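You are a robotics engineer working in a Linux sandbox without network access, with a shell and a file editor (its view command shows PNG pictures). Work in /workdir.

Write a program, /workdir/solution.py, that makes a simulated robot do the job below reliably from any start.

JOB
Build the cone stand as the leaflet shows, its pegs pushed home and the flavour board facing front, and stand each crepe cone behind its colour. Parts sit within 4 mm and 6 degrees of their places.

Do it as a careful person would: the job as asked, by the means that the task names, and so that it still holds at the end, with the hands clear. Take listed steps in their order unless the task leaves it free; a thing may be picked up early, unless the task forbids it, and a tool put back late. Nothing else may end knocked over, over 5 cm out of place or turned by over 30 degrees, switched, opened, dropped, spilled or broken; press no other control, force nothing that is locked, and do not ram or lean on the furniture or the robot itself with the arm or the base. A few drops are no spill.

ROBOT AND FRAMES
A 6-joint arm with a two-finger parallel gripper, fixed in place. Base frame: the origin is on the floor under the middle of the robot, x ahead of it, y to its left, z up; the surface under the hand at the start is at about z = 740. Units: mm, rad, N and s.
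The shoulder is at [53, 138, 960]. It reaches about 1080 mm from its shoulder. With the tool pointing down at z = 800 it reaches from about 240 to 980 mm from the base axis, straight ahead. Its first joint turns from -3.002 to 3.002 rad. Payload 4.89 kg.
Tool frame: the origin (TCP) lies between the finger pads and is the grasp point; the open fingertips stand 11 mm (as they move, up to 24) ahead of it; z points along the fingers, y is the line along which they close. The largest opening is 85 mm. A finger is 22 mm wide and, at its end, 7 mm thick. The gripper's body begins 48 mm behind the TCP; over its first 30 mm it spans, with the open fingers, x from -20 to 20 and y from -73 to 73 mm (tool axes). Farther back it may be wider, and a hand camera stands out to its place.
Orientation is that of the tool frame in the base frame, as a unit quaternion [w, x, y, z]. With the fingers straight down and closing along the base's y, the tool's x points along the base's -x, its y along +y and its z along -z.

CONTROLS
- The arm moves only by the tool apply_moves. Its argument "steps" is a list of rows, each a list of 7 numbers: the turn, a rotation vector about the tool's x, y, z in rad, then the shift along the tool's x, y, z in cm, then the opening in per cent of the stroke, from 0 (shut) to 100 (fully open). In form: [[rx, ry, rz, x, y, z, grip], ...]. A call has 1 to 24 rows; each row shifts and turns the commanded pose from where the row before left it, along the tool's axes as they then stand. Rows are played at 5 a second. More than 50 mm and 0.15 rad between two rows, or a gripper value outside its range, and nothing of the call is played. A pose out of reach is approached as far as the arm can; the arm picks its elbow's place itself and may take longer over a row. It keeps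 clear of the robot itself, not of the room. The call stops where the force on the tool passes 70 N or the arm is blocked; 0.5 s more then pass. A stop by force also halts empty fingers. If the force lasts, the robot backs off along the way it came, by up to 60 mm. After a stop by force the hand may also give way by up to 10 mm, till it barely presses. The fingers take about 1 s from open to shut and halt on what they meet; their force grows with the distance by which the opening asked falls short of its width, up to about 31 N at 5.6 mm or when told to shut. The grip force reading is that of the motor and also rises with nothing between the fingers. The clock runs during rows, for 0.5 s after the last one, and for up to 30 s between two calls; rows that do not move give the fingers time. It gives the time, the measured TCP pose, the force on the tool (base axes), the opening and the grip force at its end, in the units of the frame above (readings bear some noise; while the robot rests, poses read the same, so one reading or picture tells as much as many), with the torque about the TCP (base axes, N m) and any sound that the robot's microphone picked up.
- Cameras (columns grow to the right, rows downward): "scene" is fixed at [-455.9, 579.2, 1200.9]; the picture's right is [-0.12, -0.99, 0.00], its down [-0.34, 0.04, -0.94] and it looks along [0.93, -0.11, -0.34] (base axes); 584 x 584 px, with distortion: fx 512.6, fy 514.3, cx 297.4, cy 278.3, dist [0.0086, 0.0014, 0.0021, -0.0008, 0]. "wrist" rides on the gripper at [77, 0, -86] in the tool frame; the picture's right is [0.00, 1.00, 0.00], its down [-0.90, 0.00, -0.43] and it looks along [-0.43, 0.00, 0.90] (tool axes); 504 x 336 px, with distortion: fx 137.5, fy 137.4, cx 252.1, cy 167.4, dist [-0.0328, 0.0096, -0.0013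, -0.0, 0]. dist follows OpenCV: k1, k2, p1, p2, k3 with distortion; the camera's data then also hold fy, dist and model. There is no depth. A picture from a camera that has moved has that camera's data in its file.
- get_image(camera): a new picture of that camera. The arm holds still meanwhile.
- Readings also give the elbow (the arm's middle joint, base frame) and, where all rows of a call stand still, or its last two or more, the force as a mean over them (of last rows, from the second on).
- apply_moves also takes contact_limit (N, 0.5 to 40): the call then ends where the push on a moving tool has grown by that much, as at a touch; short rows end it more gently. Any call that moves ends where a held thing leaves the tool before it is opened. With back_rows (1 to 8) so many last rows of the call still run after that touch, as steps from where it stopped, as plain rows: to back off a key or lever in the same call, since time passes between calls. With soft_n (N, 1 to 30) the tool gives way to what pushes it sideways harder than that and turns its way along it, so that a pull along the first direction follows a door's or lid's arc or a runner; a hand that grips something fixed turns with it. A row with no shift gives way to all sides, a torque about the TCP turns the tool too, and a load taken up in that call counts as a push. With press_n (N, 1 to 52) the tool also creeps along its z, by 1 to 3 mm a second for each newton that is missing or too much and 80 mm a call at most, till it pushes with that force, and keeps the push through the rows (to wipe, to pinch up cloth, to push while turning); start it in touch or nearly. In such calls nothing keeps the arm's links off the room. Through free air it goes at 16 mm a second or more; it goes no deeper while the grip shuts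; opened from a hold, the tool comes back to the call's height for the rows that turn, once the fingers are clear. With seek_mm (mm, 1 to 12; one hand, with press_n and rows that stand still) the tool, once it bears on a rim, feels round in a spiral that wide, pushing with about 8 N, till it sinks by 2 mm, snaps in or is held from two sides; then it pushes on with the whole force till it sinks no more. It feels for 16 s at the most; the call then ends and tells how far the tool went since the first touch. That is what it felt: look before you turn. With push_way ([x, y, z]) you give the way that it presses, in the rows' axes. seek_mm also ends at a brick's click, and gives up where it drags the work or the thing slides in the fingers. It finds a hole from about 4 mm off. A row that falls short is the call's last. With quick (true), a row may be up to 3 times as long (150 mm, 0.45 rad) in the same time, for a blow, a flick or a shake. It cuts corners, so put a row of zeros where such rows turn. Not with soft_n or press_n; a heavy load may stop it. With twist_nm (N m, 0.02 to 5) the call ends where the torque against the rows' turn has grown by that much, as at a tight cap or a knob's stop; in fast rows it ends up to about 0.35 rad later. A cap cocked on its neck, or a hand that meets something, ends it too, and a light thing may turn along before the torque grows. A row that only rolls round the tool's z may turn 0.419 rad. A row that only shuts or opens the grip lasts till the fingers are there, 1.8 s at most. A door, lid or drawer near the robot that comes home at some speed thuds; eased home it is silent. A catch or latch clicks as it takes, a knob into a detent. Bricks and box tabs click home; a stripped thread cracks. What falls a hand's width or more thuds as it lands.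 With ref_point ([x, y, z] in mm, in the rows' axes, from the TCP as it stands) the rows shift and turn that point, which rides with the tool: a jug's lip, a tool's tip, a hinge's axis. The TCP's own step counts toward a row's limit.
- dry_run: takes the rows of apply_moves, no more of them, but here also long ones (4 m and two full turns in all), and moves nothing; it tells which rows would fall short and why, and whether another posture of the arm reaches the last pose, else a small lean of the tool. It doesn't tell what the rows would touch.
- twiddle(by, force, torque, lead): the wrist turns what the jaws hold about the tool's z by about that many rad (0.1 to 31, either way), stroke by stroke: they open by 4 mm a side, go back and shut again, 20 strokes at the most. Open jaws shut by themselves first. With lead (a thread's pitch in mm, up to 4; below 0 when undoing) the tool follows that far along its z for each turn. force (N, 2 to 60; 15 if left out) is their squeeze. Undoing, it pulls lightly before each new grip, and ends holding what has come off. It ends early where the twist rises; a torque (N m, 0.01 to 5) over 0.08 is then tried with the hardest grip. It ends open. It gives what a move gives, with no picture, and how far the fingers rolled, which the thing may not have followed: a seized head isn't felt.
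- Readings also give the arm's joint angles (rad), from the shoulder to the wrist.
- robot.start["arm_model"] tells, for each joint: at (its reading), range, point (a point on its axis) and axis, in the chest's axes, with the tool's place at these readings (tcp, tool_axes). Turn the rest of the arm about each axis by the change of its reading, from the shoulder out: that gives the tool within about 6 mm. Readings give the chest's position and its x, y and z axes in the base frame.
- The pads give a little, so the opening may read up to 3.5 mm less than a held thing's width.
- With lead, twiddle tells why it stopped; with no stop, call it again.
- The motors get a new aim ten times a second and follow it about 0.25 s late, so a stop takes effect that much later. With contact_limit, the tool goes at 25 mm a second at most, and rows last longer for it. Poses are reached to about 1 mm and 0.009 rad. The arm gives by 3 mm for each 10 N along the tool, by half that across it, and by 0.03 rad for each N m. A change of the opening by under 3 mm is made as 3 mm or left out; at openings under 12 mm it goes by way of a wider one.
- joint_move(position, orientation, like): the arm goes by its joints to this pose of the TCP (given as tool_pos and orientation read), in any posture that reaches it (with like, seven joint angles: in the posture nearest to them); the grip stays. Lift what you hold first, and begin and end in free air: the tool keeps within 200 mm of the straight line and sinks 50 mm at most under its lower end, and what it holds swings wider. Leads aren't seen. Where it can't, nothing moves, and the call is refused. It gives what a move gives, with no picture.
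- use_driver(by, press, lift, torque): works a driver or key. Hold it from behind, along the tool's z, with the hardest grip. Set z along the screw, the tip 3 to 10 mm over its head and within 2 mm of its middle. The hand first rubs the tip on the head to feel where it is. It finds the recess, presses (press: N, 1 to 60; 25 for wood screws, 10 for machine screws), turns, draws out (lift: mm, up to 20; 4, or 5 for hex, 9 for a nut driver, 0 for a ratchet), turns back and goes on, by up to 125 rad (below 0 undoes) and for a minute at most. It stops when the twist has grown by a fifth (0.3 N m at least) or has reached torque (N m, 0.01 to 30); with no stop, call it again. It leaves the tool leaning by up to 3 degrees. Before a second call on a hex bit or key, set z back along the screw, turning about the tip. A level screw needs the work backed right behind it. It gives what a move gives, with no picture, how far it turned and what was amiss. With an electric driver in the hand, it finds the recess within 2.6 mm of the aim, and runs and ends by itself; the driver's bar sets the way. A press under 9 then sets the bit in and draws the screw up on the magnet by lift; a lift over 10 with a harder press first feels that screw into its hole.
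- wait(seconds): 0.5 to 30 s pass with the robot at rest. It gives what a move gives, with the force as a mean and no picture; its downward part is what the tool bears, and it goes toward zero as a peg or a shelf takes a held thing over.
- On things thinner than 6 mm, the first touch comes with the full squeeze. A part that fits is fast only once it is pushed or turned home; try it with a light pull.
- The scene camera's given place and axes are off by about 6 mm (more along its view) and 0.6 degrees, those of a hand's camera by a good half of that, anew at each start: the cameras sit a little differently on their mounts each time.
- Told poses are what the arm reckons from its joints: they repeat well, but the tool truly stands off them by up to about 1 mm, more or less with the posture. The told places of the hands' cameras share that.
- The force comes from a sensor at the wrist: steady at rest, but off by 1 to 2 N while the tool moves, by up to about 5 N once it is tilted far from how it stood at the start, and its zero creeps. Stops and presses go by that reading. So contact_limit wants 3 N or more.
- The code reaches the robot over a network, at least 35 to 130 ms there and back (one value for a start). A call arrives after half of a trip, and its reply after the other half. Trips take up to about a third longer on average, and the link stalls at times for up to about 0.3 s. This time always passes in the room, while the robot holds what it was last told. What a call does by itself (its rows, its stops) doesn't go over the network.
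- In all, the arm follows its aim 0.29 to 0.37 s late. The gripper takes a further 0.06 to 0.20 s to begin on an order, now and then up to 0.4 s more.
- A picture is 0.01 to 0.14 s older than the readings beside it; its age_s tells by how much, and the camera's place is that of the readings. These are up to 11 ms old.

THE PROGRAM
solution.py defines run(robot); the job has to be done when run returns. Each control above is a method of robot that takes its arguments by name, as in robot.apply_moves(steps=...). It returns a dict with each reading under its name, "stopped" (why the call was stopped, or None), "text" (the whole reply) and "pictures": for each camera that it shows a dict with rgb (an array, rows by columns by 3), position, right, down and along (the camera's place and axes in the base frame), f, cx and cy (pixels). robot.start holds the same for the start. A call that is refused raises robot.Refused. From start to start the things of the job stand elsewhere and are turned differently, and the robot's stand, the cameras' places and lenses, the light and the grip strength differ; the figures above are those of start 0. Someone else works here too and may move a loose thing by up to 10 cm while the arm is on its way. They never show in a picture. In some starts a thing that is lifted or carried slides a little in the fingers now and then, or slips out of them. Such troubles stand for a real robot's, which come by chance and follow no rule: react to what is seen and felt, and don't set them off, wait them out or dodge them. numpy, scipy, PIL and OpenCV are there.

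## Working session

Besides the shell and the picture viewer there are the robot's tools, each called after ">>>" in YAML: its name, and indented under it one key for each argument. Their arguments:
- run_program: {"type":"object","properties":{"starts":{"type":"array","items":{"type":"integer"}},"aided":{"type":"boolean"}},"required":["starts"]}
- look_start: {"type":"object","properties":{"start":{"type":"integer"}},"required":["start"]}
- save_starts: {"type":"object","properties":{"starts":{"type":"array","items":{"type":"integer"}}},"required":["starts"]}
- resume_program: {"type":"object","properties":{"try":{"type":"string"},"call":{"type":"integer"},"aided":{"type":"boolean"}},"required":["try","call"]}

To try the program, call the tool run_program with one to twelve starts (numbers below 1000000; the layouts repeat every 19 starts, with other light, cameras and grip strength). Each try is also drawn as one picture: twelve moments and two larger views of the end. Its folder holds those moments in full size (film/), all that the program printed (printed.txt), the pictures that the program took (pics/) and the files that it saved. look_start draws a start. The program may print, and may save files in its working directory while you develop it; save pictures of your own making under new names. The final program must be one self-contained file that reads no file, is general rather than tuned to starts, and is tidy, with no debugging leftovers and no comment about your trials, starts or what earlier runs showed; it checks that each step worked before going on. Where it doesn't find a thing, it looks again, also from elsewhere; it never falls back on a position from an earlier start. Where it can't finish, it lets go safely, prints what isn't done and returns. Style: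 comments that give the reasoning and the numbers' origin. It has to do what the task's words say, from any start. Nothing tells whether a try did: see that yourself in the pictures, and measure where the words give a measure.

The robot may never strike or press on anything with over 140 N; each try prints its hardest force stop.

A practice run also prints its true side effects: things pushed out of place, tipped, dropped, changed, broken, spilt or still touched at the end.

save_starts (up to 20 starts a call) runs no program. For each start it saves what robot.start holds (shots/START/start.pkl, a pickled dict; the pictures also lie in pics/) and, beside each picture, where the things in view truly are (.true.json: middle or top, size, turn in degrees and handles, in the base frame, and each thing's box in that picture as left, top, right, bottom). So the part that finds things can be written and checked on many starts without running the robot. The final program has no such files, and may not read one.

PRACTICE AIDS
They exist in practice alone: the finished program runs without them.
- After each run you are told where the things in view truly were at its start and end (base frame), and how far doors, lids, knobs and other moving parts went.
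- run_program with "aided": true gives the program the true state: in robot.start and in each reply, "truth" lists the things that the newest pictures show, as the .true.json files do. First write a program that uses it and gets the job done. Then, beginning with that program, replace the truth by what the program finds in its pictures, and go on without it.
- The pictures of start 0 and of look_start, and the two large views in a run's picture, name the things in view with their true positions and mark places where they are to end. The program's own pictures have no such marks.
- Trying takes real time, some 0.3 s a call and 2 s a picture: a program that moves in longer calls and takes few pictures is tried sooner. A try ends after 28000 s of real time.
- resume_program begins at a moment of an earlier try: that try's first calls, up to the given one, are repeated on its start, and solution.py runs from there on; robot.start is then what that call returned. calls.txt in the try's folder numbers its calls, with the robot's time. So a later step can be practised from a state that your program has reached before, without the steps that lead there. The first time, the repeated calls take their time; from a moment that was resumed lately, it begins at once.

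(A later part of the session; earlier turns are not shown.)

```bash
cd /workdir && ls -la . src dev runs && cat src/a_geometry.py
```

```text
.:
total 48
drwxr-xr-x  9 agent agent 4096 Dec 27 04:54 .
drwxr-xr-x 22 root  root  4096 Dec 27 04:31 ..
drwxr-xr-x  2 agent agent 4096 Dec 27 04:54 dev
drwxr-xr-x  2 agent agent 4096 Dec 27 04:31 pics
drwxr-xr-x 16 agent agent 4096 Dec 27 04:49 runs
drwxr-xr-x 21 agent agent 4096 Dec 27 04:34 shots
-rw-r--r--  1 agent agent 4851 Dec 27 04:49 solution.py
drwxr-xr-x  2 agent agent 4096 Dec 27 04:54 src
drwxr-xr-x  3 agent agent 4096 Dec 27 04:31 start0
drwxr-xr-x  2 agent agent 4096 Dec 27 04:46 v

dev:
total 64
drwxr-xr-x 2 agent agent 4096 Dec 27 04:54 .
drwxr-xr-x 9 agent agent 4096 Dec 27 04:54 ..
-rw-r--r-- 1 agent agent 6437 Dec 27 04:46 ba.py
-rw-r--r-- 1 agent agent 1807 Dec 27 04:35 base.py
-rw-r--r-- 1 agent agent 3465 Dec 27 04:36 ex1.py
-rw-r--r-- 1 agent agent 4673 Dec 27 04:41 ex2.py
-rw-r--r-- 1 agent agent 3044 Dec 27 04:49 ex3.py
-rw-r--r-- 1 agent agent  691 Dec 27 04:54 lib.py
-rw-r--r-- 1 agent agent 3806 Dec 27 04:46 m1.py
-rw-r--r-- 1 agent agent 1508 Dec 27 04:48 m2.py
-rw-r--r-- 1 agent agent  715 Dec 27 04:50 m3.py
-rw-r--r-- 1 agent agent 1731 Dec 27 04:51 m4.py
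-rw-r--r-- 1 agent agent  631 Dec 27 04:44 rect.py
-rw-r--r-- 1 agent agent 1548 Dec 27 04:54 t1.py

runs:
total 64
drwxr-xr-x 16 agent agent 4096 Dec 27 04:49 .
drwxr-xr-x  9 agent agent 4096 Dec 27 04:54 ..
drwxr-xr-x  3 agent agent 4096 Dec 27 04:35 002_start1
drwxr-xr-x  4 agent agent 4096 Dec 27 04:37 003_start0
drwxr-xr-x  4 agent agent 4096 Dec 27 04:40 004_start0
drwxr-xr-x  4 agent agent 4096 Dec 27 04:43 005_start0
drwxr-xr-x  4 agent agent 4096 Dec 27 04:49 006_start0
drwxr-xr-x  4 agent agent 4096 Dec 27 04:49 006_start1
drwxr-xr-x  4 agent agent 4096 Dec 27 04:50 006_start2
drwxr-xr-x  4 agent agent 4096 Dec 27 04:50 006_start3
drwxr-xr-x  4 agent agent 4096 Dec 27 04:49 006_start4
drwxr-xr-x  4 agent agent 4096 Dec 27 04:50 006_start5
drwxr-xr-x  4 agent agent 4096 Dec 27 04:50 006_start6
drwxr-xr-x  4 agent agent 4096 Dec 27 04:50 006_start7
drwxr-xr-x  4 agent agent 4096 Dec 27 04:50 006_start8
drwxr-xr-x  4 agent agent 4096 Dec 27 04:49 006_start9

src:
total 40
drwxr-xr-x 2 agent agent  4096 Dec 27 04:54 .
drwxr-xr-x 9 agent agent  4096 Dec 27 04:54 ..
-rw-r--r-- 1 agent agent 10870 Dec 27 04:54 a_geometry.py
-rw-r--r-- 1 agent agent 17386 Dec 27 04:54 b_vision.py
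"""Builds the cone stand in the leaflet's order and fills it with the crepe cones.

Every part is found by its colours in the hand camera and then measured by fitting the edges
of its shape. Each part is measured again just before it is gripped, in the fingers, and
after it is let go. All places of the stand are reckoned from the plinth, whose board groove
marks the front. Units: mm, rad, N. Poses are 4 x 4 matrices.
"""
import itertools

import cv2
import numpy as np
from scipy.ndimage import gaussian_filter1d
from scipy.spatial.transform import Rotation

UP = np.array([0., 0., 1.])


class Trouble(Exception):
    """A step has gone wrong in a way that calls for another attempt, or for stopping."""


# ------------------------------------------------------------------------------------ poses

def pose(place=(0, 0, 0), turn=(0, 0, 0)):
    """The pose with this origin and this rotation vector."""
    m = np.eye(4)
    m[:3, :3] = Rotation.from_rotvec(np.array(turn, float)).as_matrix()
    m[:3, 3] = place
    return m


def level(place, yaw=0.):
    return pose(place, (0, 0, yaw))


def inv(m):
    return np.linalg.inv(m)


def put(m, points):
    return np.asarray(points, float) @ m[:3, :3].T + m[:3, 3]


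def shifted(m, by):
    """The pose moved along the base's axes."""
    return pose(by) @ m


def turn_of(m):
    return Rotation.from_matrix(m[:3, :3]).as_rotvec()


def yaw_of(m):
    return np.arctan2(m[1, 0], m[0, 0])


def lean_of(m):
    return np.arccos(np.clip(m[2, 2], -1, 1))


def wrap(angle):
    return (angle + np.pi) % (2 * np.pi) - np.pi


def heading(yaw):
    return np.array([np.cos(yaw), np.sin(yaw), 0.])


def norm(v, axis=None):
    return np.linalg.norm(v, axis=axis)


def blend(poses):
    """The mean of poses that lie close together."""
    return pose(np.mean([m[:3, 3] for m in poses], 0),
                Rotation.from_matrix([m[:3, :3] for m in poses]).mean().as_rotvec())


# ----------------------------------------------------------------------------------- shapes

def oblong(x, y, length, width, cut=0.):
    """The outline of a rectangle round (x, y), with its corners cut off if asked."""
    a, b = length / 2, width / 2
    if cut:
        half = [(a - cut, -b), (a, cut - b), (a, b - cut), (a - cut, b)]
    else:
        half = [(a, -b), (a, b)]
    return np.vstack([half, -np.array(half)]) + (x, y)


def circle(x, y, radius, n=24):
    t = np.arange(n) * 2 * np.pi / n
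    return np.c_[x + radius * np.cos(t), y + radius * np.sin(t)]


def spread(length, step):
    """Fractions along an edge, about a step apart and clear of its rounded ends."""
    n = max(1, int((length - 2) / step))
    return .5 + (np.arange(n) - (n - 1) / 2) * step / length


# Stands an outline drawn in (y, z) upright, with its thickness along x.
UPRIGHT = np.array([[0., 0, 1, 0], [1, 0, 0, 0], [0, 1, 0, 0], [0, 0, 0, 1]])


class Prism:
    """An outline with holes, drawn out from one height to another."""
    CELLS = 4  # per mm, in the raster that tells what is solid

    def __init__(self, loops, low, high, frame=np.eye(4), top_only=False):
        self.loops = [np.array(loop, float) for loop in loops]
        self.frame, self.top_only = frame, top_only
        self.low = np.r_[self.loops[0].min(0), low]
        self.high = np.r_[self.loops[0].max(0), high]
        size = np.ceil((self.high - self.low)[:2] * self.CELLS).astype(int) + 2
        self.raster = np.zeros(size[::-1], np.uint8)
        for i, loop in enumerate(self.loops):
            corners = np.round((loop - self.low[:2]) * self.CELLS).astype(np.int32)
            cv2.fillPoly(self.raster, [corners], int(i == 0))

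    def hides(self, points, eye):
        """Which of the points lie behind the prism as seen from the eye."""
        back = inv(self.frame)
        start = put(back, points)
        ray = put(back, eye) - start
        ray[abs(ray) < 1e-9] = 1e-9
        t0, t1 = (self.low - start) / ray, (self.high - start) / ray
        enter = np.maximum(np.minimum(t0, t1).max(1), 0)
        leave = np.minimum(np.maximum(t0, t1).min(1), 1)
        hit = enter < leave
        t = enter[hit, None] + (leave - enter)[hit, None] * np.linspace(.01, .99, 24)
        at = start[hit, None, :2] + t[..., None] * ray[hit, None, :2] - self.low[:2]
        cell = np.round(at * self.CELLS).astype(int)
        hit[hit] = self.raster[cell[..., 1], cell[..., 0]].any(1)
        return hit

    def edges(self, step):
        """Points on the edges, each with the edge's direction and a way out of the solid."""
        rows = []
        low, high = self.low[2], self.high[2]
        for k, loop in enumerate(self.loops):
            side = np.roll(loop, -1, 0) - loop
            length = norm(side, 1)
            along = side / length[:, None]
            sense = np.sign(np.sum(loop[:, 0] * side[:, 1] - loop[:, 1] * side[:, 0]))
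            out = (-sense if k else sense) * np.c_[along[:, 1], -along[:, 0]]
            for i, corner in enumerate(loop):
                for z, up in ((high, 1),) if self.top_only else ((high, 1), (low, -1)):
                    if length[i] > 2.5:
                        rows += [[*(corner + f * side[i]), z, *along[i], 0, *out[i], up]
                                 for f in spread(length[i], step)]
                if k == 0 and not self.top_only and out[i] @ out[i - 1] < .3:
                    rows += [[*corner, low + f * (high - low), 0, 0, 1, *(out[i] + out[i - 1]), 0]
                             for f in spread(high - low, step)]
        rows = np.array(rows).reshape(-1, 3, 3) @ self.frame[:3, :3].T
        rows[:, 0] += self.frame[:3, 3]
        return rows


class Shape:
    """A part made of prisms. Its origin is the middle of its underside."""

    def __init__(self, *prisms, step=3.):
        self.prisms = prisms
        self.rows = np.vstack([p.edges(step) for p in prisms]) if step else None

    def edges(self, eye):
        return self.rows

    def hides(self, points, eye):
        return np.any([p.hides(points, eye) for p in self.prisms], 0)


class ConeShape:
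    """A crepe cone, with its origin at its tip. Its outline depends on where the eye is."""
    RIM, RIM_RADIUS, SLEEVE, TOP = 128., 25.2, 103., 139.

    def radius(self, z):
        return np.interp(z, [0, self.SLEEVE, self.SLEEVE + 1, self.RIM],
                         [2.8, 21.8, 21.4, self.RIM_RADIUS])

    def ring(self, z, n, up):
        out = np.c_[circle(0, 0, 1, n), np.zeros(n)]
        return np.stack([out * self.radius(z) + z * UP, np.cross(UP, out), out + up * UP], 1)

    def edges(self, eye):
        rows = [self.ring(self.RIM, 48, 1), self.ring(self.SLEEVE, 36, 0)]
        slope = .184
        z = np.arange(4, self.RIM - 4, 3.)
        # The line of sight grazes the flank where the flank's normal is square to it.
        grazing = (self.radius(0) + slope * eye[2]) / max(norm(eye[:2]), 1e-6)
        if abs(grazing) < .9:
            for side in (-1, 1):
                out = heading(np.arctan2(eye[1], eye[0]) + side * np.arccos(grazing))
                at = self.radius(z)[:, None] * out + z[:, None] * UP
                rows.append(np.stack(np.broadcast_arrays(at, UP + slope * out, 2 * out), 1))
        return np.vstack(rows)

    def hides(self, points, eye):
        ray = eye - points
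        ray /= norm(ray, 1)[:, None]
        nearest = -(points[:, :2] * ray[:, :2]).sum(1) / ((ray[:, :2] ** 2).sum(1) + 1e-9)
        at_rim = (self.RIM - 1 - points[:, 2]) / np.where(abs(ray[:, 2]) < 1e-6, 1e-6, ray[:, 2])
        t = np.c_[at_rim, nearest[:, None] + np.linspace(-30, 30, 13)].clip(1, None)
        at = points[:, None] + t[..., None] * ray[:, None]
        inside = (at[..., 2] > 0) & (at[..., 2] < self.RIM)
        return (inside & (norm(at[..., :2], 2) < self.radius(at[..., 2]) - .3)).any(1)


# The kit's measures, from close pictures of its parts. In the plinth's frame x runs to the
# right and y to the back, as seen from the stand's front.
PLINTH_TOP = 26.
GROOVE_DEPTH = 16.
CHEEK_X, CHEEK_Y, BOARD_Y = 112., 10., -76.
TENON_Y, TENON_HEIGHT = 37., 30.
SHOULDERS = (92., 132.)  # front and back, over the cheek's foot
SHELF_THICK = 12.
HOLE_PITCH = 68.
PEG_HEAD = (2.5, 18.5)  # its span along the peg's x; the shank points to -x
BOARD_HEIGHT = 58.


def cheek_outline():
    """The stepped outline of a cheek and the two peg holes in its tenons."""
    outline, holes = [(-70, 0), (70, 0)], []
    for y, z in ((TENON_Y, SHOULDERS[1]), (-TENON_Y, SHOULDERS[0])):
        top = z + TENON_HEIGHT
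        outline += [(69.7 if y > 0 else 0, z), (y + 12.9, z), (y + 12.9, top - 3.2),
                    (y + 9.7, top), (y - 9.7, top), (y - 12.9, top - 3.2), (y - 12.9, z),
                    (0 if y > 0 else -69.7, z)]
        holes.append(oblong(y, z + 16.7, 11.5, 11.2))
    return [outline] + holes


PLINTH = Shape(Prism([oblong(0, 0, 280, 180), oblong(0, BOARD_Y, 180.9, 8.6)]
                     + [oblong(x, CHEEK_Y, 9.1, 139.9) for x in (-CHEEK_X, CHEEK_X)],
                     0, PLINTH_TOP, top_only=True), step=4.)
CHEEK = Shape(Prism(cheek_outline(), -4.3, 4.3, UPRIGHT))
SHELF = Shape(Prism([oblong(0, 0, 290, 55.9, 3)]
                    + [oblong(x, 0, 10.2, 27.4) for x in (-CHEEK_X, CHEEK_X)]
                    + [circle(x, 0, 18.2) for x in (-HOLE_PITCH, 0, HOLE_PITCH)],
                    0, SHELF_THICK))
PEG = Shape(Prism([oblong(10.6, 0, 15, 15.8)], 0, 16),
            Prism([[(3.1, -4.3), (3.1, 4.3), (-11.2, 4.3), (-18, 2.6), (-18, -2.6), (-11.2, -4.3)]],
                  0, 7.6), step=1.5)
BOARD = Shape(Prism([oblong(0, 0, 180, 8)], 0, BOARD_HEIGHT))
RACK = Shape(Prism([oblong(0, 0, 96, 160)], 0, 20))
CONE = ConeShape()


def tip_reach(opening):
    """How far the fingertips stand ahead of the TCP: they swing on links of 57.5 mm, which
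    gives the stated 11 mm when open and 24 mm when shut."""
    return np.sqrt(57.5 ** 2 - (opening / 2 - 5.7) ** 2) - 33


def hand_shape(opening):
    """The gripper in the tool's frame, grown by about 2 mm, to mask it in pictures."""
    half, tip = opening / 2, tip_reach(opening)
    prisms = [Prism([[(-45, -150), (45, -150), (45, -80), (22, -52), (-22, -52), (-45, -80)]],
                    -23, 23, UPRIGHT)]
    for side in (-1, 1):
        pad = [(half + 1, tip + 2), (half + 16, tip + 2), (half + 16, tip - 40),
               (half + 1, tip - 40)]
        links = [(half - 1, tip - 36), (half + 35, tip - 43), (75, -90), (0, -90), (3, -75)]
        prisms += [Prism([np.array(pad) * (side, 1)], -13, 13, UPRIGHT),
                   Prism([np.array(links) * (side, 1)], -21, 21, UPRIGHT)]
    return Shape(*prisms, step=None)


class Thing:
    """A part with the pose at which it was last seen."""

    def __init__(self, name, shape, at):
        self.name, self.shape, self.at = name, shape, at

    @property
    def place(self):
        return self.at[:3, 3]
```

```bash
cd /workdir && cat src/b_vision.py && cat dev/lib.py && cat dev/t1.py
```

```text
# --------------------------------------------------------------------------------- pictures

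def tool_pose(reading):
    w, x, y, z = reading["orientation"]
    return pose(reading["tool_pos"], Rotation.from_quat([x, y, z, w]).as_rotvec())


class Mount:
    """Where the hand camera sits on the tool: as told, and the error of that."""

    def __init__(self):
        self.samples = []
        self.told = np.eye(4)
        self.error = np.eye(4)

    def learn(self, tool, camera):
        # The tool's orientation is read to three decimals only, so several are averaged.
        if len(self.samples) < 12:
            self.samples.append(inv(tool) @ camera)
            self.told = blend(self.samples)


class View:
    """One picture of the hand camera with all that is needed to project into it."""
    hands = {}

    def __init__(self, picture, reading, mount):
        self.rgb = np.asarray(picture["rgb"], np.float32)
        self.mount = mount
        axes = np.array([picture["right"], picture["down"], picture["along"]], float).T
        self.told = pose(picture["position"], Rotation.from_matrix(axes).as_rotvec())
        mount.learn(tool_pose(reading), self.told)
        self.focus = np.array([picture["f"], picture.get("fy", picture["f"])])
        # The told centre counts from the picture's corner, indices from a pixel's middle.
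        self.centre = np.array([picture["cx"], picture["cy"]]) - .5
        self.dist = np.array(picture.get("dist", np.zeros(5)), float)
        opening = int(round(np.clip(reading["width"], 0, 85)))
        if opening not in View.hands:
            View.hands[opening] = hand_shape(opening)
        self.hand = View.hands[opening]
        self.layers = None

    @property
    def camera(self):
        return self.told @ self.mount.error

    @property
    def tool(self):
        return self.told @ inv(self.mount.told)

    @property
    def eye(self):
        return self.camera[:3, 3]

    def pixels(self, points, camera=None):
        """Projects base-frame points; those behind or far beside the lens land outside."""
        local = put(inv(self.camera if camera is None else camera), points)
        depth = np.maximum(local[..., 2], 1e-3)
        x, y = (local[..., 0] / depth).clip(-4, 4), (local[..., 1] / depth).clip(-4, 4)
        k1, k2, p1, p2, k3 = self.dist
        r2 = x * x + y * y
        gain = 1 + r2 * (k1 + r2 * (k2 + r2 * k3))
        bent = np.stack([x * gain + 2 * p1 * x * y + p2 * (r2 + 2 * x * x),
                         y * gain + p1 * (r2 + 2 * y * y) + 2 * p2 * x * y], -1)
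        return np.where(local[..., 2:] > 10, bent * self.focus + self.centre, -99.)

    def shows(self, points, things=(), margin=6):
        """Which points are in the picture and hidden neither by the hand nor by the things."""
        uv = self.pixels(points)
        size = np.array(self.rgb.shape[1::-1])
        seen = ((uv > margin) & (uv < size - margin)).all(1)
        for shape, at in [(self.hand, self.tool)] + [(t.shape, t.at) for t in things]:
            if seen.any():
                back = inv(at)
                seen[seen] = ~shape.hides(put(back, points[seen]), put(back, self.eye))
        return seen

    def colours(self):
        """Maps of how well each pixel fits each material, and of where the hand is not.

        Colours are log ratios taken against the green table in the same picture, which
        cancels the exposure and the colour cast."""
        if self.layers is None:
            log = np.log(cv2.GaussianBlur(self.rgb, (0, 0), .6) + 4)
            red, blue, light = log[..., 0] - log[..., 1], log[..., 2] - log[..., 1], log[..., 1]
            table = (red < -.08) & (blue < -.1) & (light > np.percentile(light, 90) - 1.2)
            if table.sum() > 1500:
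                self.mount.green = [np.median(c[table]) for c in (red, blue, light)]
            red, blue, light = (c - g for c, g in zip((red, blue, light), self.mount.green))

            def over(value, low, high):
                return np.clip((value - low) / (high - low), 0, 1)

            wood = over(red, .22, .34) * over(red, .9, .7) * over(blue, .03, -.05)
            self.layers = {
                "free": self.unhidden(),
                "green": over(red, .24, .14) * over(blue, .25, .15) * over(light, -1.6, -1.1),
                "wood": wood * over(light, -1.5, -1),
                "pale": wood * over(light, -.15, .15),
                "walnut": (over(red, .28, .37) * over(blue, -.16, -.06) * over(light, .25, .05)
                           * over(light, -1.3, -.9)),
                "white": (over(red, .08, .16) * over(red, .42, .34) * over(blue, -.06, .04)
                          * over(blue, .4, .3) * over(light, -.1, .3)),
                "blue": over(blue - red, .25, .5) * over(blue, .15, .35),
                "tint": np.dstack([red, blue, light])}
        return self.layers

    def unhidden(self):
        rows, columns = self.rgb.shape[:2]
        grid = np.stack(np.meshgrid(np.arange(1.5, columns, 4), np.arange(1.5, rows, 4)), -1)
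        flat = (grid.reshape(-1, 2) - self.centre) / self.focus
        r2 = (flat ** 2).sum(1, keepdims=True)
        flat /= 1 + r2 * (self.dist[0] + r2 * self.dist[1])
        mount = self.mount.told @ self.mount.error
        far = put(mount, np.c_[flat, np.ones(len(flat))] * 300)
        free = ~self.hand.hides(far, mount[:3, 3]).reshape(grid.shape[:2])
        free = cv2.erode(free.astype(np.float32), np.ones((3, 3)))
        return cv2.resize(free, (columns, rows))

    def sample(self, layer, points):
        uv = self.pixels(points).astype(np.float32)
        if uv.ndim == 2:
            return self.sample(layer, np.asarray(points)[None])[0]
        return cv2.remap(self.colours()[layer], uv[..., 0], uv[..., 1], cv2.INTER_LINEAR)

    def edges_near(self, points, directions, reach):
        """For points on a shape's edges: the picture's best edge within reach (pixels) of
        each, the normal along which it was sought, and how much it can be trusted."""
        uv = self.pixels(points)
        along = self.pixels(points + .5 * directions) - uv
        along /= norm(along, 1)[:, None] + 1e-9
        normal = np.c_[-along[:, 1], along[:, 0]]
        steps = np.arange(-reach - 2, reach + 2.01, .25)
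        strip = (uv[:, None, None] + steps[:, None, None] * normal[:, None, None]
                 + np.array([-1., 0, 1])[:, None] * along[:, None, None])
        strip = strip.reshape(len(uv), -1, 2).astype(np.float32)
        profile = cv2.remap(self.rgb, strip[..., 0], strip[..., 1], cv2.INTER_CUBIC)
        profile = profile.reshape(len(uv), len(steps), 3, 3).mean(2)
        slope = 4 * norm(gaussian_filter1d(profile, 1.8, axis=1, order=1), 2)
        peak = np.zeros_like(slope)
        peak[:, 1:-1] = (slope[:, 1:-1] >= slope[:, :-2]) & (slope[:, 1:-1] > slope[:, 2:])
        # Near edges are preferred, lest a strong neighbour take the place of a weak one.
        merit = (peak * (abs(steps) <= reach) * np.minimum(slope, 45)
                 * np.exp(-.5 * (steps / (.6 * reach)) ** 2))
        i, k = np.arange(len(uv)), merit.argmax(1).clip(1, len(steps) - 2)
        left, mid, right = slope[i, k - 1], slope[i, k], slope[i, k + 1]
        between = (.5 * (left - right) / np.minimum(left - 2 * mid + right, -1e-6)).clip(-1, 1)
        # The grain makes slopes of about 5 grey levels a pixel.
        trust = np.where(merit.max(1) > 0, ((mid - 6) / 20).clip(0, 1), 0)
        return uv + (steps[k] + .25 * between)[:, None] * normal, normal, trust


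# ---------------------------------------------------------------------------- fitting edges

# How far each kind of fit may move a pose: mm along, then rad about, the thing's own axes.
ON_TABLE = (8, 8, 0, 0, 0, .15)
COARSE, FINE = (5, 4, 3, 2, 1.5, 1.5), (2.5, 1.5, 1.5)


def match(view, thing, others, reach):
    """The thing's visible edge points in its own frame, and what the picture shows there."""
    rows = thing.shape.edges(put(inv(thing.at), view.eye))
    seen = view.shows(put(thing.at, rows[:, 0] + .45 * rows[:, 2]),
                      [thing] + [t for t in others if t is not thing])
    rows = rows[seen]
    if not len(rows):
        return None
    found = view.edges_near(put(thing.at, rows[:, 0]), rows[:, 1] @ thing.at[:3, :3].T, reach)
    return (rows[:, 0], *found)


def solve(misses, trust, start, leeway, reach):
    """One robust Gauss-Newton step for misses(x), held toward x = 0 by the leeway."""
    leeway = np.asarray(leeway, float)
    free = np.flatnonzero(leeway)
    miss = misses(start)
    slopes = np.stack([(misses(start + 1e-4 * np.eye(len(start))[i]) - miss) / 1e-4
                       for i in free], 1)
    pull = leeway[free] ** -2
    step = np.zeros(len(free))
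    for _ in range(8):
        weight = trust / (1 + ((miss + slopes @ step) / (.25 * reach)) ** 2)
        step = np.linalg.solve(slopes.T @ (slopes * weight[:, None]) + np.diag(pull),
                               -slopes.T @ (weight * miss) - pull * start[free])
    result = start.copy()
    result[free] += step
    return result


def agreement(thing, views, others=()):
    """The share of the thing's visible edge points that have an edge within 0.7 pixel."""
    hits = []
    for view in views:
        found = match(view, thing, others, 1.5)
        if found:
            points, uv, normal, trust = found
            miss = ((view.pixels(put(thing.at, points)) - uv) * normal).sum(1)
            hits.append((abs(miss) < .7) & (trust > .15))
    return float(np.concatenate(hits).mean()) if sum(map(len, hits)) > 15 else 0.


def fit(thing, views, others=(), leeway=ON_TABLE, reaches=COARSE, pivot=(0, 0, 0)):
    """Moves the thing's pose, about a pivot of its own, till its edges lie on the pictures'."""
    frame, back = thing.at @ pose(pivot), inv(pose(pivot))
    x = np.zeros(6)
    for reach in reaches:
        found = [(view, match(view, thing, others, reach)) for view in views]
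        found = [(view, *f) for view, f in found if f]
        if not found:
            return 0.

        def misses(x):
            at = frame @ pose(x[:3], x[3:]) @ back
            return np.concatenate([((view.pixels(put(at, points)) - uv) * normal).sum(1)
                                   for view, points, uv, normal, _ in found])

        x = solve(misses, np.concatenate([f[4] for f in found]), x, leeway, reach)
        thing.at = frame @ pose(x[:3], x[3:]) @ back
    return agreement(thing, views, others)


def calibrate(mount, views, things, others):
    """Finds the camera's true mount and the table's height from flat things that were seen
    with the hand turned and tilted in several ways. Returns the change of that height."""
    error, starts = mount.error, [t.at for t in things]
    # The mount is told to about 4 mm and 0.007 rad, the table's height to a few mm.
    leeway = [5] * 3 + [.01] * 3 + [3] + [10, 10, .1] * len(things)

    def unpack(x):
        return (error @ pose(x[:3], x[3:6]),
                [at @ level((dx, dy, x[6]), turn)
                 for at, (dx, dy, turn) in zip(starts, x[7:].reshape(-1, 3))])

    x = np.zeros(len(leeway))
    for reach in (7, 7, 6, 5, 4, 3, 2, 1.5, 1.5):
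        found = [(view, i, match(view, thing, others, reach))
                 for view in views for i, thing in enumerate(things)]
        found = [(view, i, *f) for view, i, f in found if f]

        def misses(x):
            trial, ats = unpack(x)
            return np.concatenate([
                ((view.pixels(put(ats[i], points), view.told @ trial) - uv) * normal).sum(1)
                for view, i, points, uv, normal, _ in found])

        x = solve(misses, np.concatenate([f[5] for f in found]), x, leeway, reach)
        mount.error, ats = unpack(x)
        for thing, at in zip(things, ats):
            thing.at = at
    return x[6]


# ------------------------------------------------------------------------ finding by colour

def patch(length, width, x=0., y=0.):
    return [oblong(x, y, length, width)]


def border(length, width, gap, depth, x=0., y=0.):
    return [oblong(x, y, length + 2 * (gap + depth), width + 2 * (gap + depth)),
            oblong(x, y, length + 2 * gap, width + 2 * gap)]


def ring(inner, outer):
    return [circle(0, 0, outer), circle(0, 0, inner)]


def cheek_signs():
    signs = [(z, "wood", .5, patch(6, 130)) for z in (40, 75)]
    for z, y, length in ((SHOULDERS[0], -60, 18), (SHOULDERS[0], -12, 20), (122, -TENON_Y, 20),
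                         (SHOULDERS[1], 12, 20), (SHOULDERS[1], 60, 18), (162, TENON_Y, 20)):
        signs += [(z, "pale", .25, patch(6, length, 0, y)),
                  (z, "pale", -.25, [oblong(0, y, 26, length), oblong(0, y, 14, length)])]
    return signs


class Kind:
    """How a kind of part is known from above. Each sign is a height over the part's foot, a
    material, a weight and the area in which that material is wanted (or, below 0, not)."""

    def __init__(self, name, shape, foot, cell, turns, symmetry, apart, least, signs):
        self.name, self.shape, self.foot, self.cell = name, shape, foot, cell
        self.yaws = np.arange(turns) * 2 * np.pi / symmetry / turns
        self.apart, self.least, self.signs = apart, least, signs
        self.radius = max(norm(s[3][0], 1).max() for s in signs)


SHELF_HOLES = [circle(x, 0, 17) for x in (-HOLE_PITCH, 0, HOLE_PITCH)]
KINDS = {kind.name: kind for kind in (
    Kind("plinth", PLINTH, 0, 4, 60, 2, 150, .45,
         [(PLINTH_TOP, "walnut", 1, patch(276, 176)),
          (PLINTH_TOP, "walnut", -.7, border(280, 180, 4, 14))]),
    Kind("shelf", SHELF, 0, 3, 90, 2, 50, .45,
         [(SHELF_THICK, "pale", 1, patch(286, 52) + SHELF_HOLES),
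          (SHELF_THICK, "pale", -.6, border(290, 56, 2, 10))]
         + [(SHELF_THICK, "pale", -.2, [circle(x, 0, 13)]) for x in (-HOLE_PITCH, 0, HOLE_PITCH)]),
    Kind("cheek", CHEEK, 4, 2, 120, 1, 30, 1.3, cheek_signs()),
    Kind("board", BOARD, 4, 2, 90, 2, 100, .35,
         [(BOARD_HEIGHT, "white", 1, patch(176, 6)),
          (BOARD_HEIGHT, "white", -.6, patch(176, 14, 0, 18)),
          (BOARD_HEIGHT, "white", -.6, patch(176, 14, 0, -18)),
          (BOARD_HEIGHT, "white", -.3, border(180, 8, 3, 12)),
          (25, "green", -1, patch(170, 5))]),
    Kind("peg", PEG, 0, 1.5, 36, 1, 22, .45,
         [(15, "blue", .5, patch(14, 14, 10.5)), (7, "blue", .5, patch(17, 7, -8)),
          (10, "green", .5, border(37, 16, 10, 8)), (10, "white", -1, border(37, 16, 10, 8)),
          (7, "blue", -.6, [oblong(-11, 0, 20, 22), oblong(-9.5, 0, 17, 12)]),
          (10, "blue", -1, border(37, 16, 8, 12))]),
    Kind("cone", CONE, 5, 2, 1, 1, 45, .6,
         [(CONE.TOP - 6, "white", .7, [circle(0, 0, 8)]), (CONE.RIM, "wood", 1, ring(21, 25)),
          (CONE.RIM, "white", -.7, ring(20, 25)), (CONE.RIM, "wood", -.3, ring(29, 35)),
          (CONE.RIM - 30, "green", -1, [circle(0, 0, 18)])]))}


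def find(kind, views, floor, centre, radius, count, yaws=None):
    """The best-looking places for a kind of part that stands on the height floor, within a
    square round centre: a list of (score, thing), the best first."""
    cell = kind.cell
    half = int((radius + kind.radius) / cell) + 1
    axis = np.arange(-half, half + 1) * cell
    grid = np.stack(np.meshgrid(centre[0] + axis, centre[1] + axis, [0.]), -1)[:, :, 0]
    n = cv2.getOptimalDFTSize(len(axis))
    size = int(kind.radius / cell) + 2
    layers = {}
    for z, material in {sign[:2] for sign in kind.signs}:
        points = grid + (floor + kind.foot + z) * UP
        total, weights = 0., 1e-3
        for view in views:
            # Steep views count most: in them things hide each other least.
            ray = view.eye - points
            weight = view.sample("free", points) * (ray[..., 2] / norm(ray, 2)).clip(0) ** 6
            total, weights = total + weight * view.sample(material, points), weights + weight
        layers[z, material] = np.fft.rfft2((total / weights).astype(np.float32), (n, n))
    best = np.full((n, n), -9, np.float32)
    best_yaw = np.zeros((n, n), np.float32)
    for yaw in kind.yaws if yaws is None else yaws:
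        masks = {key: np.zeros((2 * size + 1,) * 2, np.float32) for key in layers}
        for z, material, weight, loops in kind.signs:
            mask = np.zeros((2 * size + 1,) * 2, np.uint8)
            # The mask is drawn mirrored, as a product of spectra is a convolution.
            corners = [(size - loop @ level(0, yaw)[:2, :2].T / cell) * 16 for loop in loops]
            cv2.fillPoly(mask, [c.round().astype(np.int32) for c in corners], 255, cv2.LINE_AA, 4)
            masks[z, material] += weight * mask.astype(np.float32) / mask.sum()
        spectrum = sum(layers[key] * np.fft.rfft2(masks[key], (n, n)) for key in layers)
        score = np.roll(np.fft.irfft2(spectrum, (n, n)), (-size, -size), (0, 1))
        best_yaw[score > best] = yaw
        best = np.maximum(best, score)
    best = best[:len(axis), :len(axis)]
    best[abs(grid[..., :2] - centre[:2]).max(2) > radius] = -9
    found = []
    while len(found) < count and best.max() > kind.least:
        i = np.unravel_index(best.argmax(), best.shape)
        at = level(grid[i] + (floor + kind.foot) * UP, float(best_yaw[i]))
        found.append((float(best[i]), Thing(kind.name, kind.shape, at)))
        best[norm(grid - grid[i], 2) < kind.apart] = -9
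    return found
import pickle, time, glob, sys
for f in ('a_geometry','b_vision'): exec(compile(open(f'/workdir/src/{f}.py').read(),f,'exec'))
np.set_printoptions(suppress=True,precision=2,linewidth=200)
def truth_of(L):
    tr={}
    for l in L:
        for t in l[2]['truth']: tr[t['name'],tuple(t['centre'])]=t
    return list(tr.values())
def draw(view,things,f=3,others=None):
    im=cv2.resize(view.rgb[...,::-1].astype(np.uint8),None,fx=f,fy=f,interpolation=cv2.INTER_CUBIC)
    for t in things:
        m=match(view,t,others or things,1.5)
        if m:
            for p in view.pixels(put(t.at,m[0])): cv2.circle(im,tuple(np.round((p*f+(f-1)/2)*8).astype(int)),7,(255,0,255),-1,8,3)
    return im
exec(open('/workdir/dev/lib.py').read())
N={'plinth':1,'shelf':2,'cheek':2,'board':1,'peg':4,'cone':6}
def kn(n): return 'shelf' if 'shelf' in n else n.split()[-1]
for s in map(int,sys.argv[2:]):
    L=pickle.load(open(glob.glob(f'runs/{sys.argv[1]}_start{s}/log.pkl')[0],'rb')); tr=truth_of(L); m=Mount()
    V=[View(l[2]['pictures']['wrist'],l[1],m) for l in L if l[0]=='survey']; C=[View(l[2]['pictures']['wrist'],l[1],m) for l in L if l[0]=='cal']
    t0=time.time(); F={k:find(KINDS[k],V,740,np.array([480,400]),620,N[k]) for k in('plinth','shelf')}
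    pl=F['plinth'][0][1]; sh=[t for _,t in F['shelf']]
    a=Thing('p',PLINTH,pl.at); b=Thing('p',PLINTH,pl.at@level(0,np.pi)); qa,qb=fit(a,C[1:2]),fit(b,C[1:2]); pl.at=(a if qa>qb else b).at
    dz=calibrate(m,C+V[1:3],[pl]+sh,[])
    print(s,'flip',round(qa,2),round(qb,2),'he',m.error[:3,3],turn_of(m.error)*1000,'dz %.2f'%dz,np.array([agreement(pl,[v]) for v in C]),pl.place,np.degrees(yaw_of(pl.at)).round(1))
    for v in V+C: v.layers=None
    for k in N:
        t1=time.time(); f=find(KINDS[k],V,740,np.array([480,400]),620,N[k]+1); out=[]
        for sc,t in f:
            T=min([x for x in tr if kn(x['name'])==k],key=lambda x:norm(t.place[:2]-x['centre'][:2]))
            dy=np.degrees(wrap(yaw_of(t.at)-np.radians(T['yaw']))); 
            if k in('plinth','shelf','board'): dy=(dy+90)%180-90
            out.append('%.2f/%.0f/%.0f'%(sc,norm(t.place[:2]-T['centre'][:2]),dy if k!='cone' else 0))
        print('   ',k,' '.join(out),'%.0fs'%(time.time()-t1),end=';')
    print()
```

```bash
cd /workdir && cat dev/base.py dev/ex2.py dev/ex3.py
```

```text
import numpy as np, cv2, pickle, time
from scipy.spatial.transform import Rotation as Rot

def quat_R(q):
    return Rot.from_quat([q[1], q[2], q[3], q[0]]).as_matrix()
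def R_quat(R):
    x, y, z, w = Rot.from_matrix(R).as_quat(); return [w, x, y, z]
def rz(a):
    c, s = np.cos(a), np.sin(a); return np.array([[c, -s, 0], [s, c, 0], [0, 0, 1.]])
def ry(a):
    c, s = np.cos(a), np.sin(a); return np.array([[c, 0, s], [0, 1, 0], [-s, 0, c]])
def rx(a):
    c, s = np.cos(a), np.sin(a); return np.array([[1, 0, 0], [0, c, -s], [0, s, c]])
DOWN = np.diag([-1., 1., -1.])
def down(yaw, pitch=0.):
    return rz(yaw) @ DOWN @ ry(pitch)
class Cam:
    def __init__(s, p):
        s.rgb = p['rgb']; s.pos = np.array(p['position'], float)
        R = np.array([p['right'], p['down'], p['along']], float).T
        u, _, vt = np.linalg.svd(R); s.R = u @ vt
        s.K = np.array([[p['f'], 0, p['cx']], [0, p.get('fy', p['f']), p['cy']], [0, 0, 1.]])
        s.dist = np.array(p.get('dist', np.zeros(5)), float)
    def project(s, P):
        P = np.asarray(P, float); c = (P - s.pos) @ s.R
        z = np.maximum(c[..., 2], 1e-3); x = c[..., 0] / z; y = c[..., 1] / z
        k1, k2, p1, p2, k3 = s.dist; r2 = x * x + y * y
        g = 1 + r2 * (k1 + r2 * (k2 + r2 * k3))
        xd = x * g + 2 * p1 * x * y + p2 * (r2 + 2 * x * x); yd = y * g + p1 * (r2 + 2 * y * y) + 2 * p2 * x * y
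        return np.stack([xd * s.K[0, 0] + s.K[0, 2], yd * s.K[1, 1] + s.K[1, 2]], -1)
    def rays(s, uv):
        uv = np.asarray(uv, float); n = cv2.undistortPointsIter(uv.reshape(-1, 1, 2), s.K, s.dist, None, None, (3, 30, 1e-9)).reshape(-1, 2)
        return (np.c_[n, np.ones(len(n))] @ s.R.T).reshape(uv.shape[:-1] + (3,))
    def on_z(s, uv, z):
        d = s.rays(uv); return s.pos + d * ((z - s.pos[2]) / d[..., 2:3])
def split(R, near):
    """R = rz(yaw) @ DOWN @ exp(tilt)"""
    z = R[:, 2]; ax = np.cross([0, 0, -1.], z); s = np.linalg.norm(ax)
    T = Rot.from_rotvec(ax / max(s, 1e-12) * np.arctan2(s, -z[2])).as_matrix()
    U = T.T @ R; yaw = np.arctan2(-U[1, 0], -U[0, 0]); yaw = near + (yaw - near + np.pi) % (2 * np.pi) - np.pi
    return yaw, Rot.from_matrix(U.T @ R).as_rotvec()
def join(yaw, tilt): return rz(yaw) @ DOWN @ Rot.from_rotvec(tilt).as_matrix()
class Arm:
    def __init__(s, robot):
        s.robot = robot; s.take(robot.start); s.grip = 100.; s.cp, s.cR = s.p.copy(), s.R.copy(); s.log=[]
    def take(s, r):
        s.r = r; s.p = np.array(r['tool_pos'], float); s.R = quat_R(r['orientation']); return r
    def rows(s, p1, R1, grip, step=45., turn=.13):
        p, R, out = s.cp, s.cR, []
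        p1 = np.array(p1, float)
        y0, t0 = split(R, np.arctan2(p[1], p[0]) - .2); y1, t1 = split(R1, np.arctan2(p1[1], p1[0]) - .2)
        n = max(1, int(np.ceil(max(np.linalg.norm(p1 - p) / step, np.hypot(y1 - y0, np.linalg.norm(t1 - t0)) / turn))))
        d = (p1 - p) / n
        for i in range(1, n + 1):
            Rn = join(y0 + (y1 - y0) * i / n, t0 + (t1 - t0) * i / n)
            out.append([*Rot.from_matrix(R.T @ Rn).as_rotvec(), *(R.T @ d / 10), grip]); R = Rn
        s.cp, s.cR = p1, R
        return [[float(v) for v in r] for r in out]
    def go(s, p, R, grip=None, still=0, **kw):
        if grip is not None: s.grip = grip
        rows = s.rows(p, R, s.grip) + [[0, 0, 0, 0, 0, 0, s.grip]] * still
        for i in range(0, len(rows), 24):
            s.take(s.robot.apply_moves(steps=rows[i:i + 24], **kw))
            if s.r['stopped'] or 'short' in s.r['text']: print(s.r['text'])
        s.show('go'); s.log.append((s.cp, s.cR, {k:v for k,v in s.r.items() if k!='truth'}))
        if np.linalg.norm(s.p - s.cp) > 5 or Rot.from_matrix(s.R @ s.cR.T).magnitude() > .03: print(s.r['text']); raise RuntimeError('off')
    def show(s, t):
        print(t, np.round(s.cp, 1), 'err', np.round(s.p - s.cp, 2), np.round(Rot.from_matrix(s.R @ s.cR.T).as_rotvec(), 3), s.r['time_s'], s.r['width'], s.r['gripper_force'])
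    def look(s, cam='wrist'):
        r = s.robot.get_image(camera=cam); return r

def run(robot):
    log = []; a = Arm(robot)
    try: main(robot, log, a)
    finally: pickle.dump(log, open('log.pkl', 'wb')); pickle.dump(a.log, open('moves.pkl', 'wb'))
def main(robot, log, a):
    np.set_printoptions(suppress=True)
    def shot(tag, cam='wrist'):
        r = a.look(cam); log.append((tag, a.r, r))
    def view(tag, at, dist, yaw, pitch, off=.35):
        R = down(np.radians(yaw)) @ ry(-np.radians(90 - pitch - 25.5))
        p = np.array(at) - dist * R @ [-.43, 0, .9] + R @ [-.9, 0, -.43] * dist * off - R @ [77, 0, -86]
        a.go(p, R, still=2); shot(tag)
    P = np.array([450, 350, 1000.]); R = down(np.radians(45))
    for i in range(12): a.go(P + [.25 * i, 0, 0], R)
    for i in range(12): a.go(P + [0, .25 * i, 0], R)
    for i in range(12): a.go(P + [0, 0, .25 * i], R)
    for i in range(10): a.go(P, rz(.002 * i) @ R)
    for i in range(10): a.go(P, rx(.002 * i) @ R)
    pl = [595, 458, 766]
    for yaw, pit, d in ((45, 75, 250), (45, 64.5, 200), (135, 64.5, 200), (-45, 64.5, 220), (-130, 64.5, 220)):
        t = [x for x in (log[-1][2] if log else robot.start)['truth'] if 'plinth' in x['name']]
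        if t: pl = [*t[0]['centre'][:2], 766]
        a.go([520, 400, 1000], down(np.radians(yaw)))
        view('plinth', np.array(pl) + [0, 0, 40], d, yaw, pit)
    a.go([450, 450, 1050], down(np.radians(45)))
    for yaw in (45, 142, -38):
        a.go(np.r_[a.cp[:2], 1050], down(np.radians(yaw)))
        view('cheek', [405, 624, 890], 150, yaw, 64.5)
    a.go(np.r_[a.cp[:2], 1050], down(np.radians(-38)))
    a.go([330, 680, 1050], down(np.radians(-38)))
    view('cheek', [383, 641, 860], 155, -38, 20, 0)
    a.go(np.r_[a.cp[:2], 1050], down(np.radians(-38)))
    a.go(np.r_[470, 570, 1050], down(np.radians(142)))
    view('cheek', [427, 607, 870], 150, 142, 30)
    view('cheek', [427, 607, 850], 150, 142, 20, 0)
    a.go(np.r_[470, 570, 1050], down(np.radians(142)))
    a.go([290, 471, 1000], down(np.radians(45)))
    for yaw in (41, -49, 131):
        view('shelf', [290, 471, 752], 150, yaw, 64.5)
    for yaw in (143, 53, -37):
        view('peg', [198, 717, 748], 115, yaw, 64.5)
    a.go([150, 600, 1100], down(np.radians(45)))
    for yaw in (173, 83):
        a.go([-200, 550, 1080], down(np.radians(yaw)))
        for g in ((100, 60, 35, 19, 10, 0) if yaw == 173 else (100, 10)):
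            a.go(a.cp, a.cR, g, still=6); shot('grip', 'scene')
            if yaw == 173: shot('gripw')
def split(R, near):
    """R = rz(yaw) @ DOWN @ exp(tilt)"""
    z = R[:, 2]; ax = np.cross([0, 0, -1.], z); s = np.linalg.norm(ax)
    T = Rot.from_rotvec(ax / max(s, 1e-12) * np.arctan2(s, -z[2])).as_matrix()
    U = T.T @ R; yaw = np.arctan2(-U[1, 0], -U[0, 0]); yaw = near + (yaw - near + np.pi) % (2 * np.pi) - np.pi
    return yaw, Rot.from_matrix(U.T @ R).as_rotvec()
def join(yaw, tilt): return rz(yaw) @ DOWN @ Rot.from_rotvec(tilt).as_matrix()
class Arm:
    def __init__(s, robot):
        s.robot = robot; s.take(robot.start); s.grip = 100.; s.cp, s.cR = s.p.copy(), s.R.copy(); s.log=[]
    def take(s, r):
        s.r = r; s.p = np.array(r['tool_pos'], float); s.R = quat_R(r['orientation']); return r
    def rows(s, p1, R1, grip, step=45., turn=.13):
        p, R, out = s.cp, s.cR, []
        p1 = np.array(p1, float)
        y0, t0 = split(R, np.arctan2(p[1], p[0]) - .2); y1, t1 = split(R1, np.arctan2(p1[1], p1[0]) - .2)
        n = max(1, int(np.ceil(max(np.linalg.norm(p1 - p) / step, np.hypot(y1 - y0, np.linalg.norm(t1 - t0)) / turn))))
        d = (p1 - p) / n
        for i in range(1, n + 1):
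            Rn = join(y0 + (y1 - y0) * i / n, t0 + (t1 - t0) * i / n)
            out.append([*Rot.from_matrix(R.T @ Rn).as_rotvec(), *(R.T @ d / 10), grip]); R = Rn
        s.cp, s.cR = p1, R
        return [[float(v) for v in r] for r in out]
    def go(s, p, R, grip=None, still=0, **kw):
        if grip is not None: s.grip = grip
        rows = s.rows(p, R, s.grip) + [[0, 0, 0, 0, 0, 0, s.grip]] * still
        for i in range(0, len(rows), 24):
            s.take(s.robot.apply_moves(steps=rows[i:i + 24], **kw))
            if s.r['stopped'] or 'short' in s.r['text']: print(s.r['text'])
        s.log.append((s.cp, s.cR, {k:v for k,v in s.r.items() if k!='truth'}))
        if np.linalg.norm(s.p - s.cp) > 5 or Rot.from_matrix(s.R @ s.cR.T).magnitude() > .03: print(s.r['text']); raise RuntimeError('off')
    def show(s, t):
        print(t, np.round(s.cp, 1), 'err', np.round(s.p - s.cp, 2), np.round(Rot.from_matrix(s.R @ s.cR.T).as_rotvec(), 3), s.r['time_s'], s.r['width'], s.r['gripper_force'])
    def look(s, cam='wrist'):
        r = s.robot.get_image(camera=cam); return r

def run(robot):
    log = []; a = Arm(robot)
    try: main(robot, log, a)
    finally: pickle.dump(log, open('log.pkl', 'wb'))
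def main(robot, log, a):
    def shot(tag, cam='wrist'):
        r = a.look(cam); log.append((tag, a.r, r))
    for az, r, tilt in [(0, 640, 0), (25, 600, 0), (50, 600, 0), (75, 640, 0), (70, 760, 15), (42, 720, 15), (15, 780, 15)]:
        az = np.radians(az)
        a.go([r * np.cos(az), r * np.sin(az), 1100], down(az, -np.radians(tilt)), still=1); shot('survey')
    shot('scene', 'scene')
    t = [x for x in log[-1][2]['truth'] + robot.start['truth'] if 'plinth' in x['name']][0]
    c = np.array(t['centre']); az = np.arctan2(c[1], c[0])
    for dy in (-1.9, 0, 1.9):
        y = az - .2 + dy
        a.go(np.r_[c[:2] + 50 * np.array([np.cos(y), np.sin(y)]), 990], down(y), still=1); shot('cal')
```

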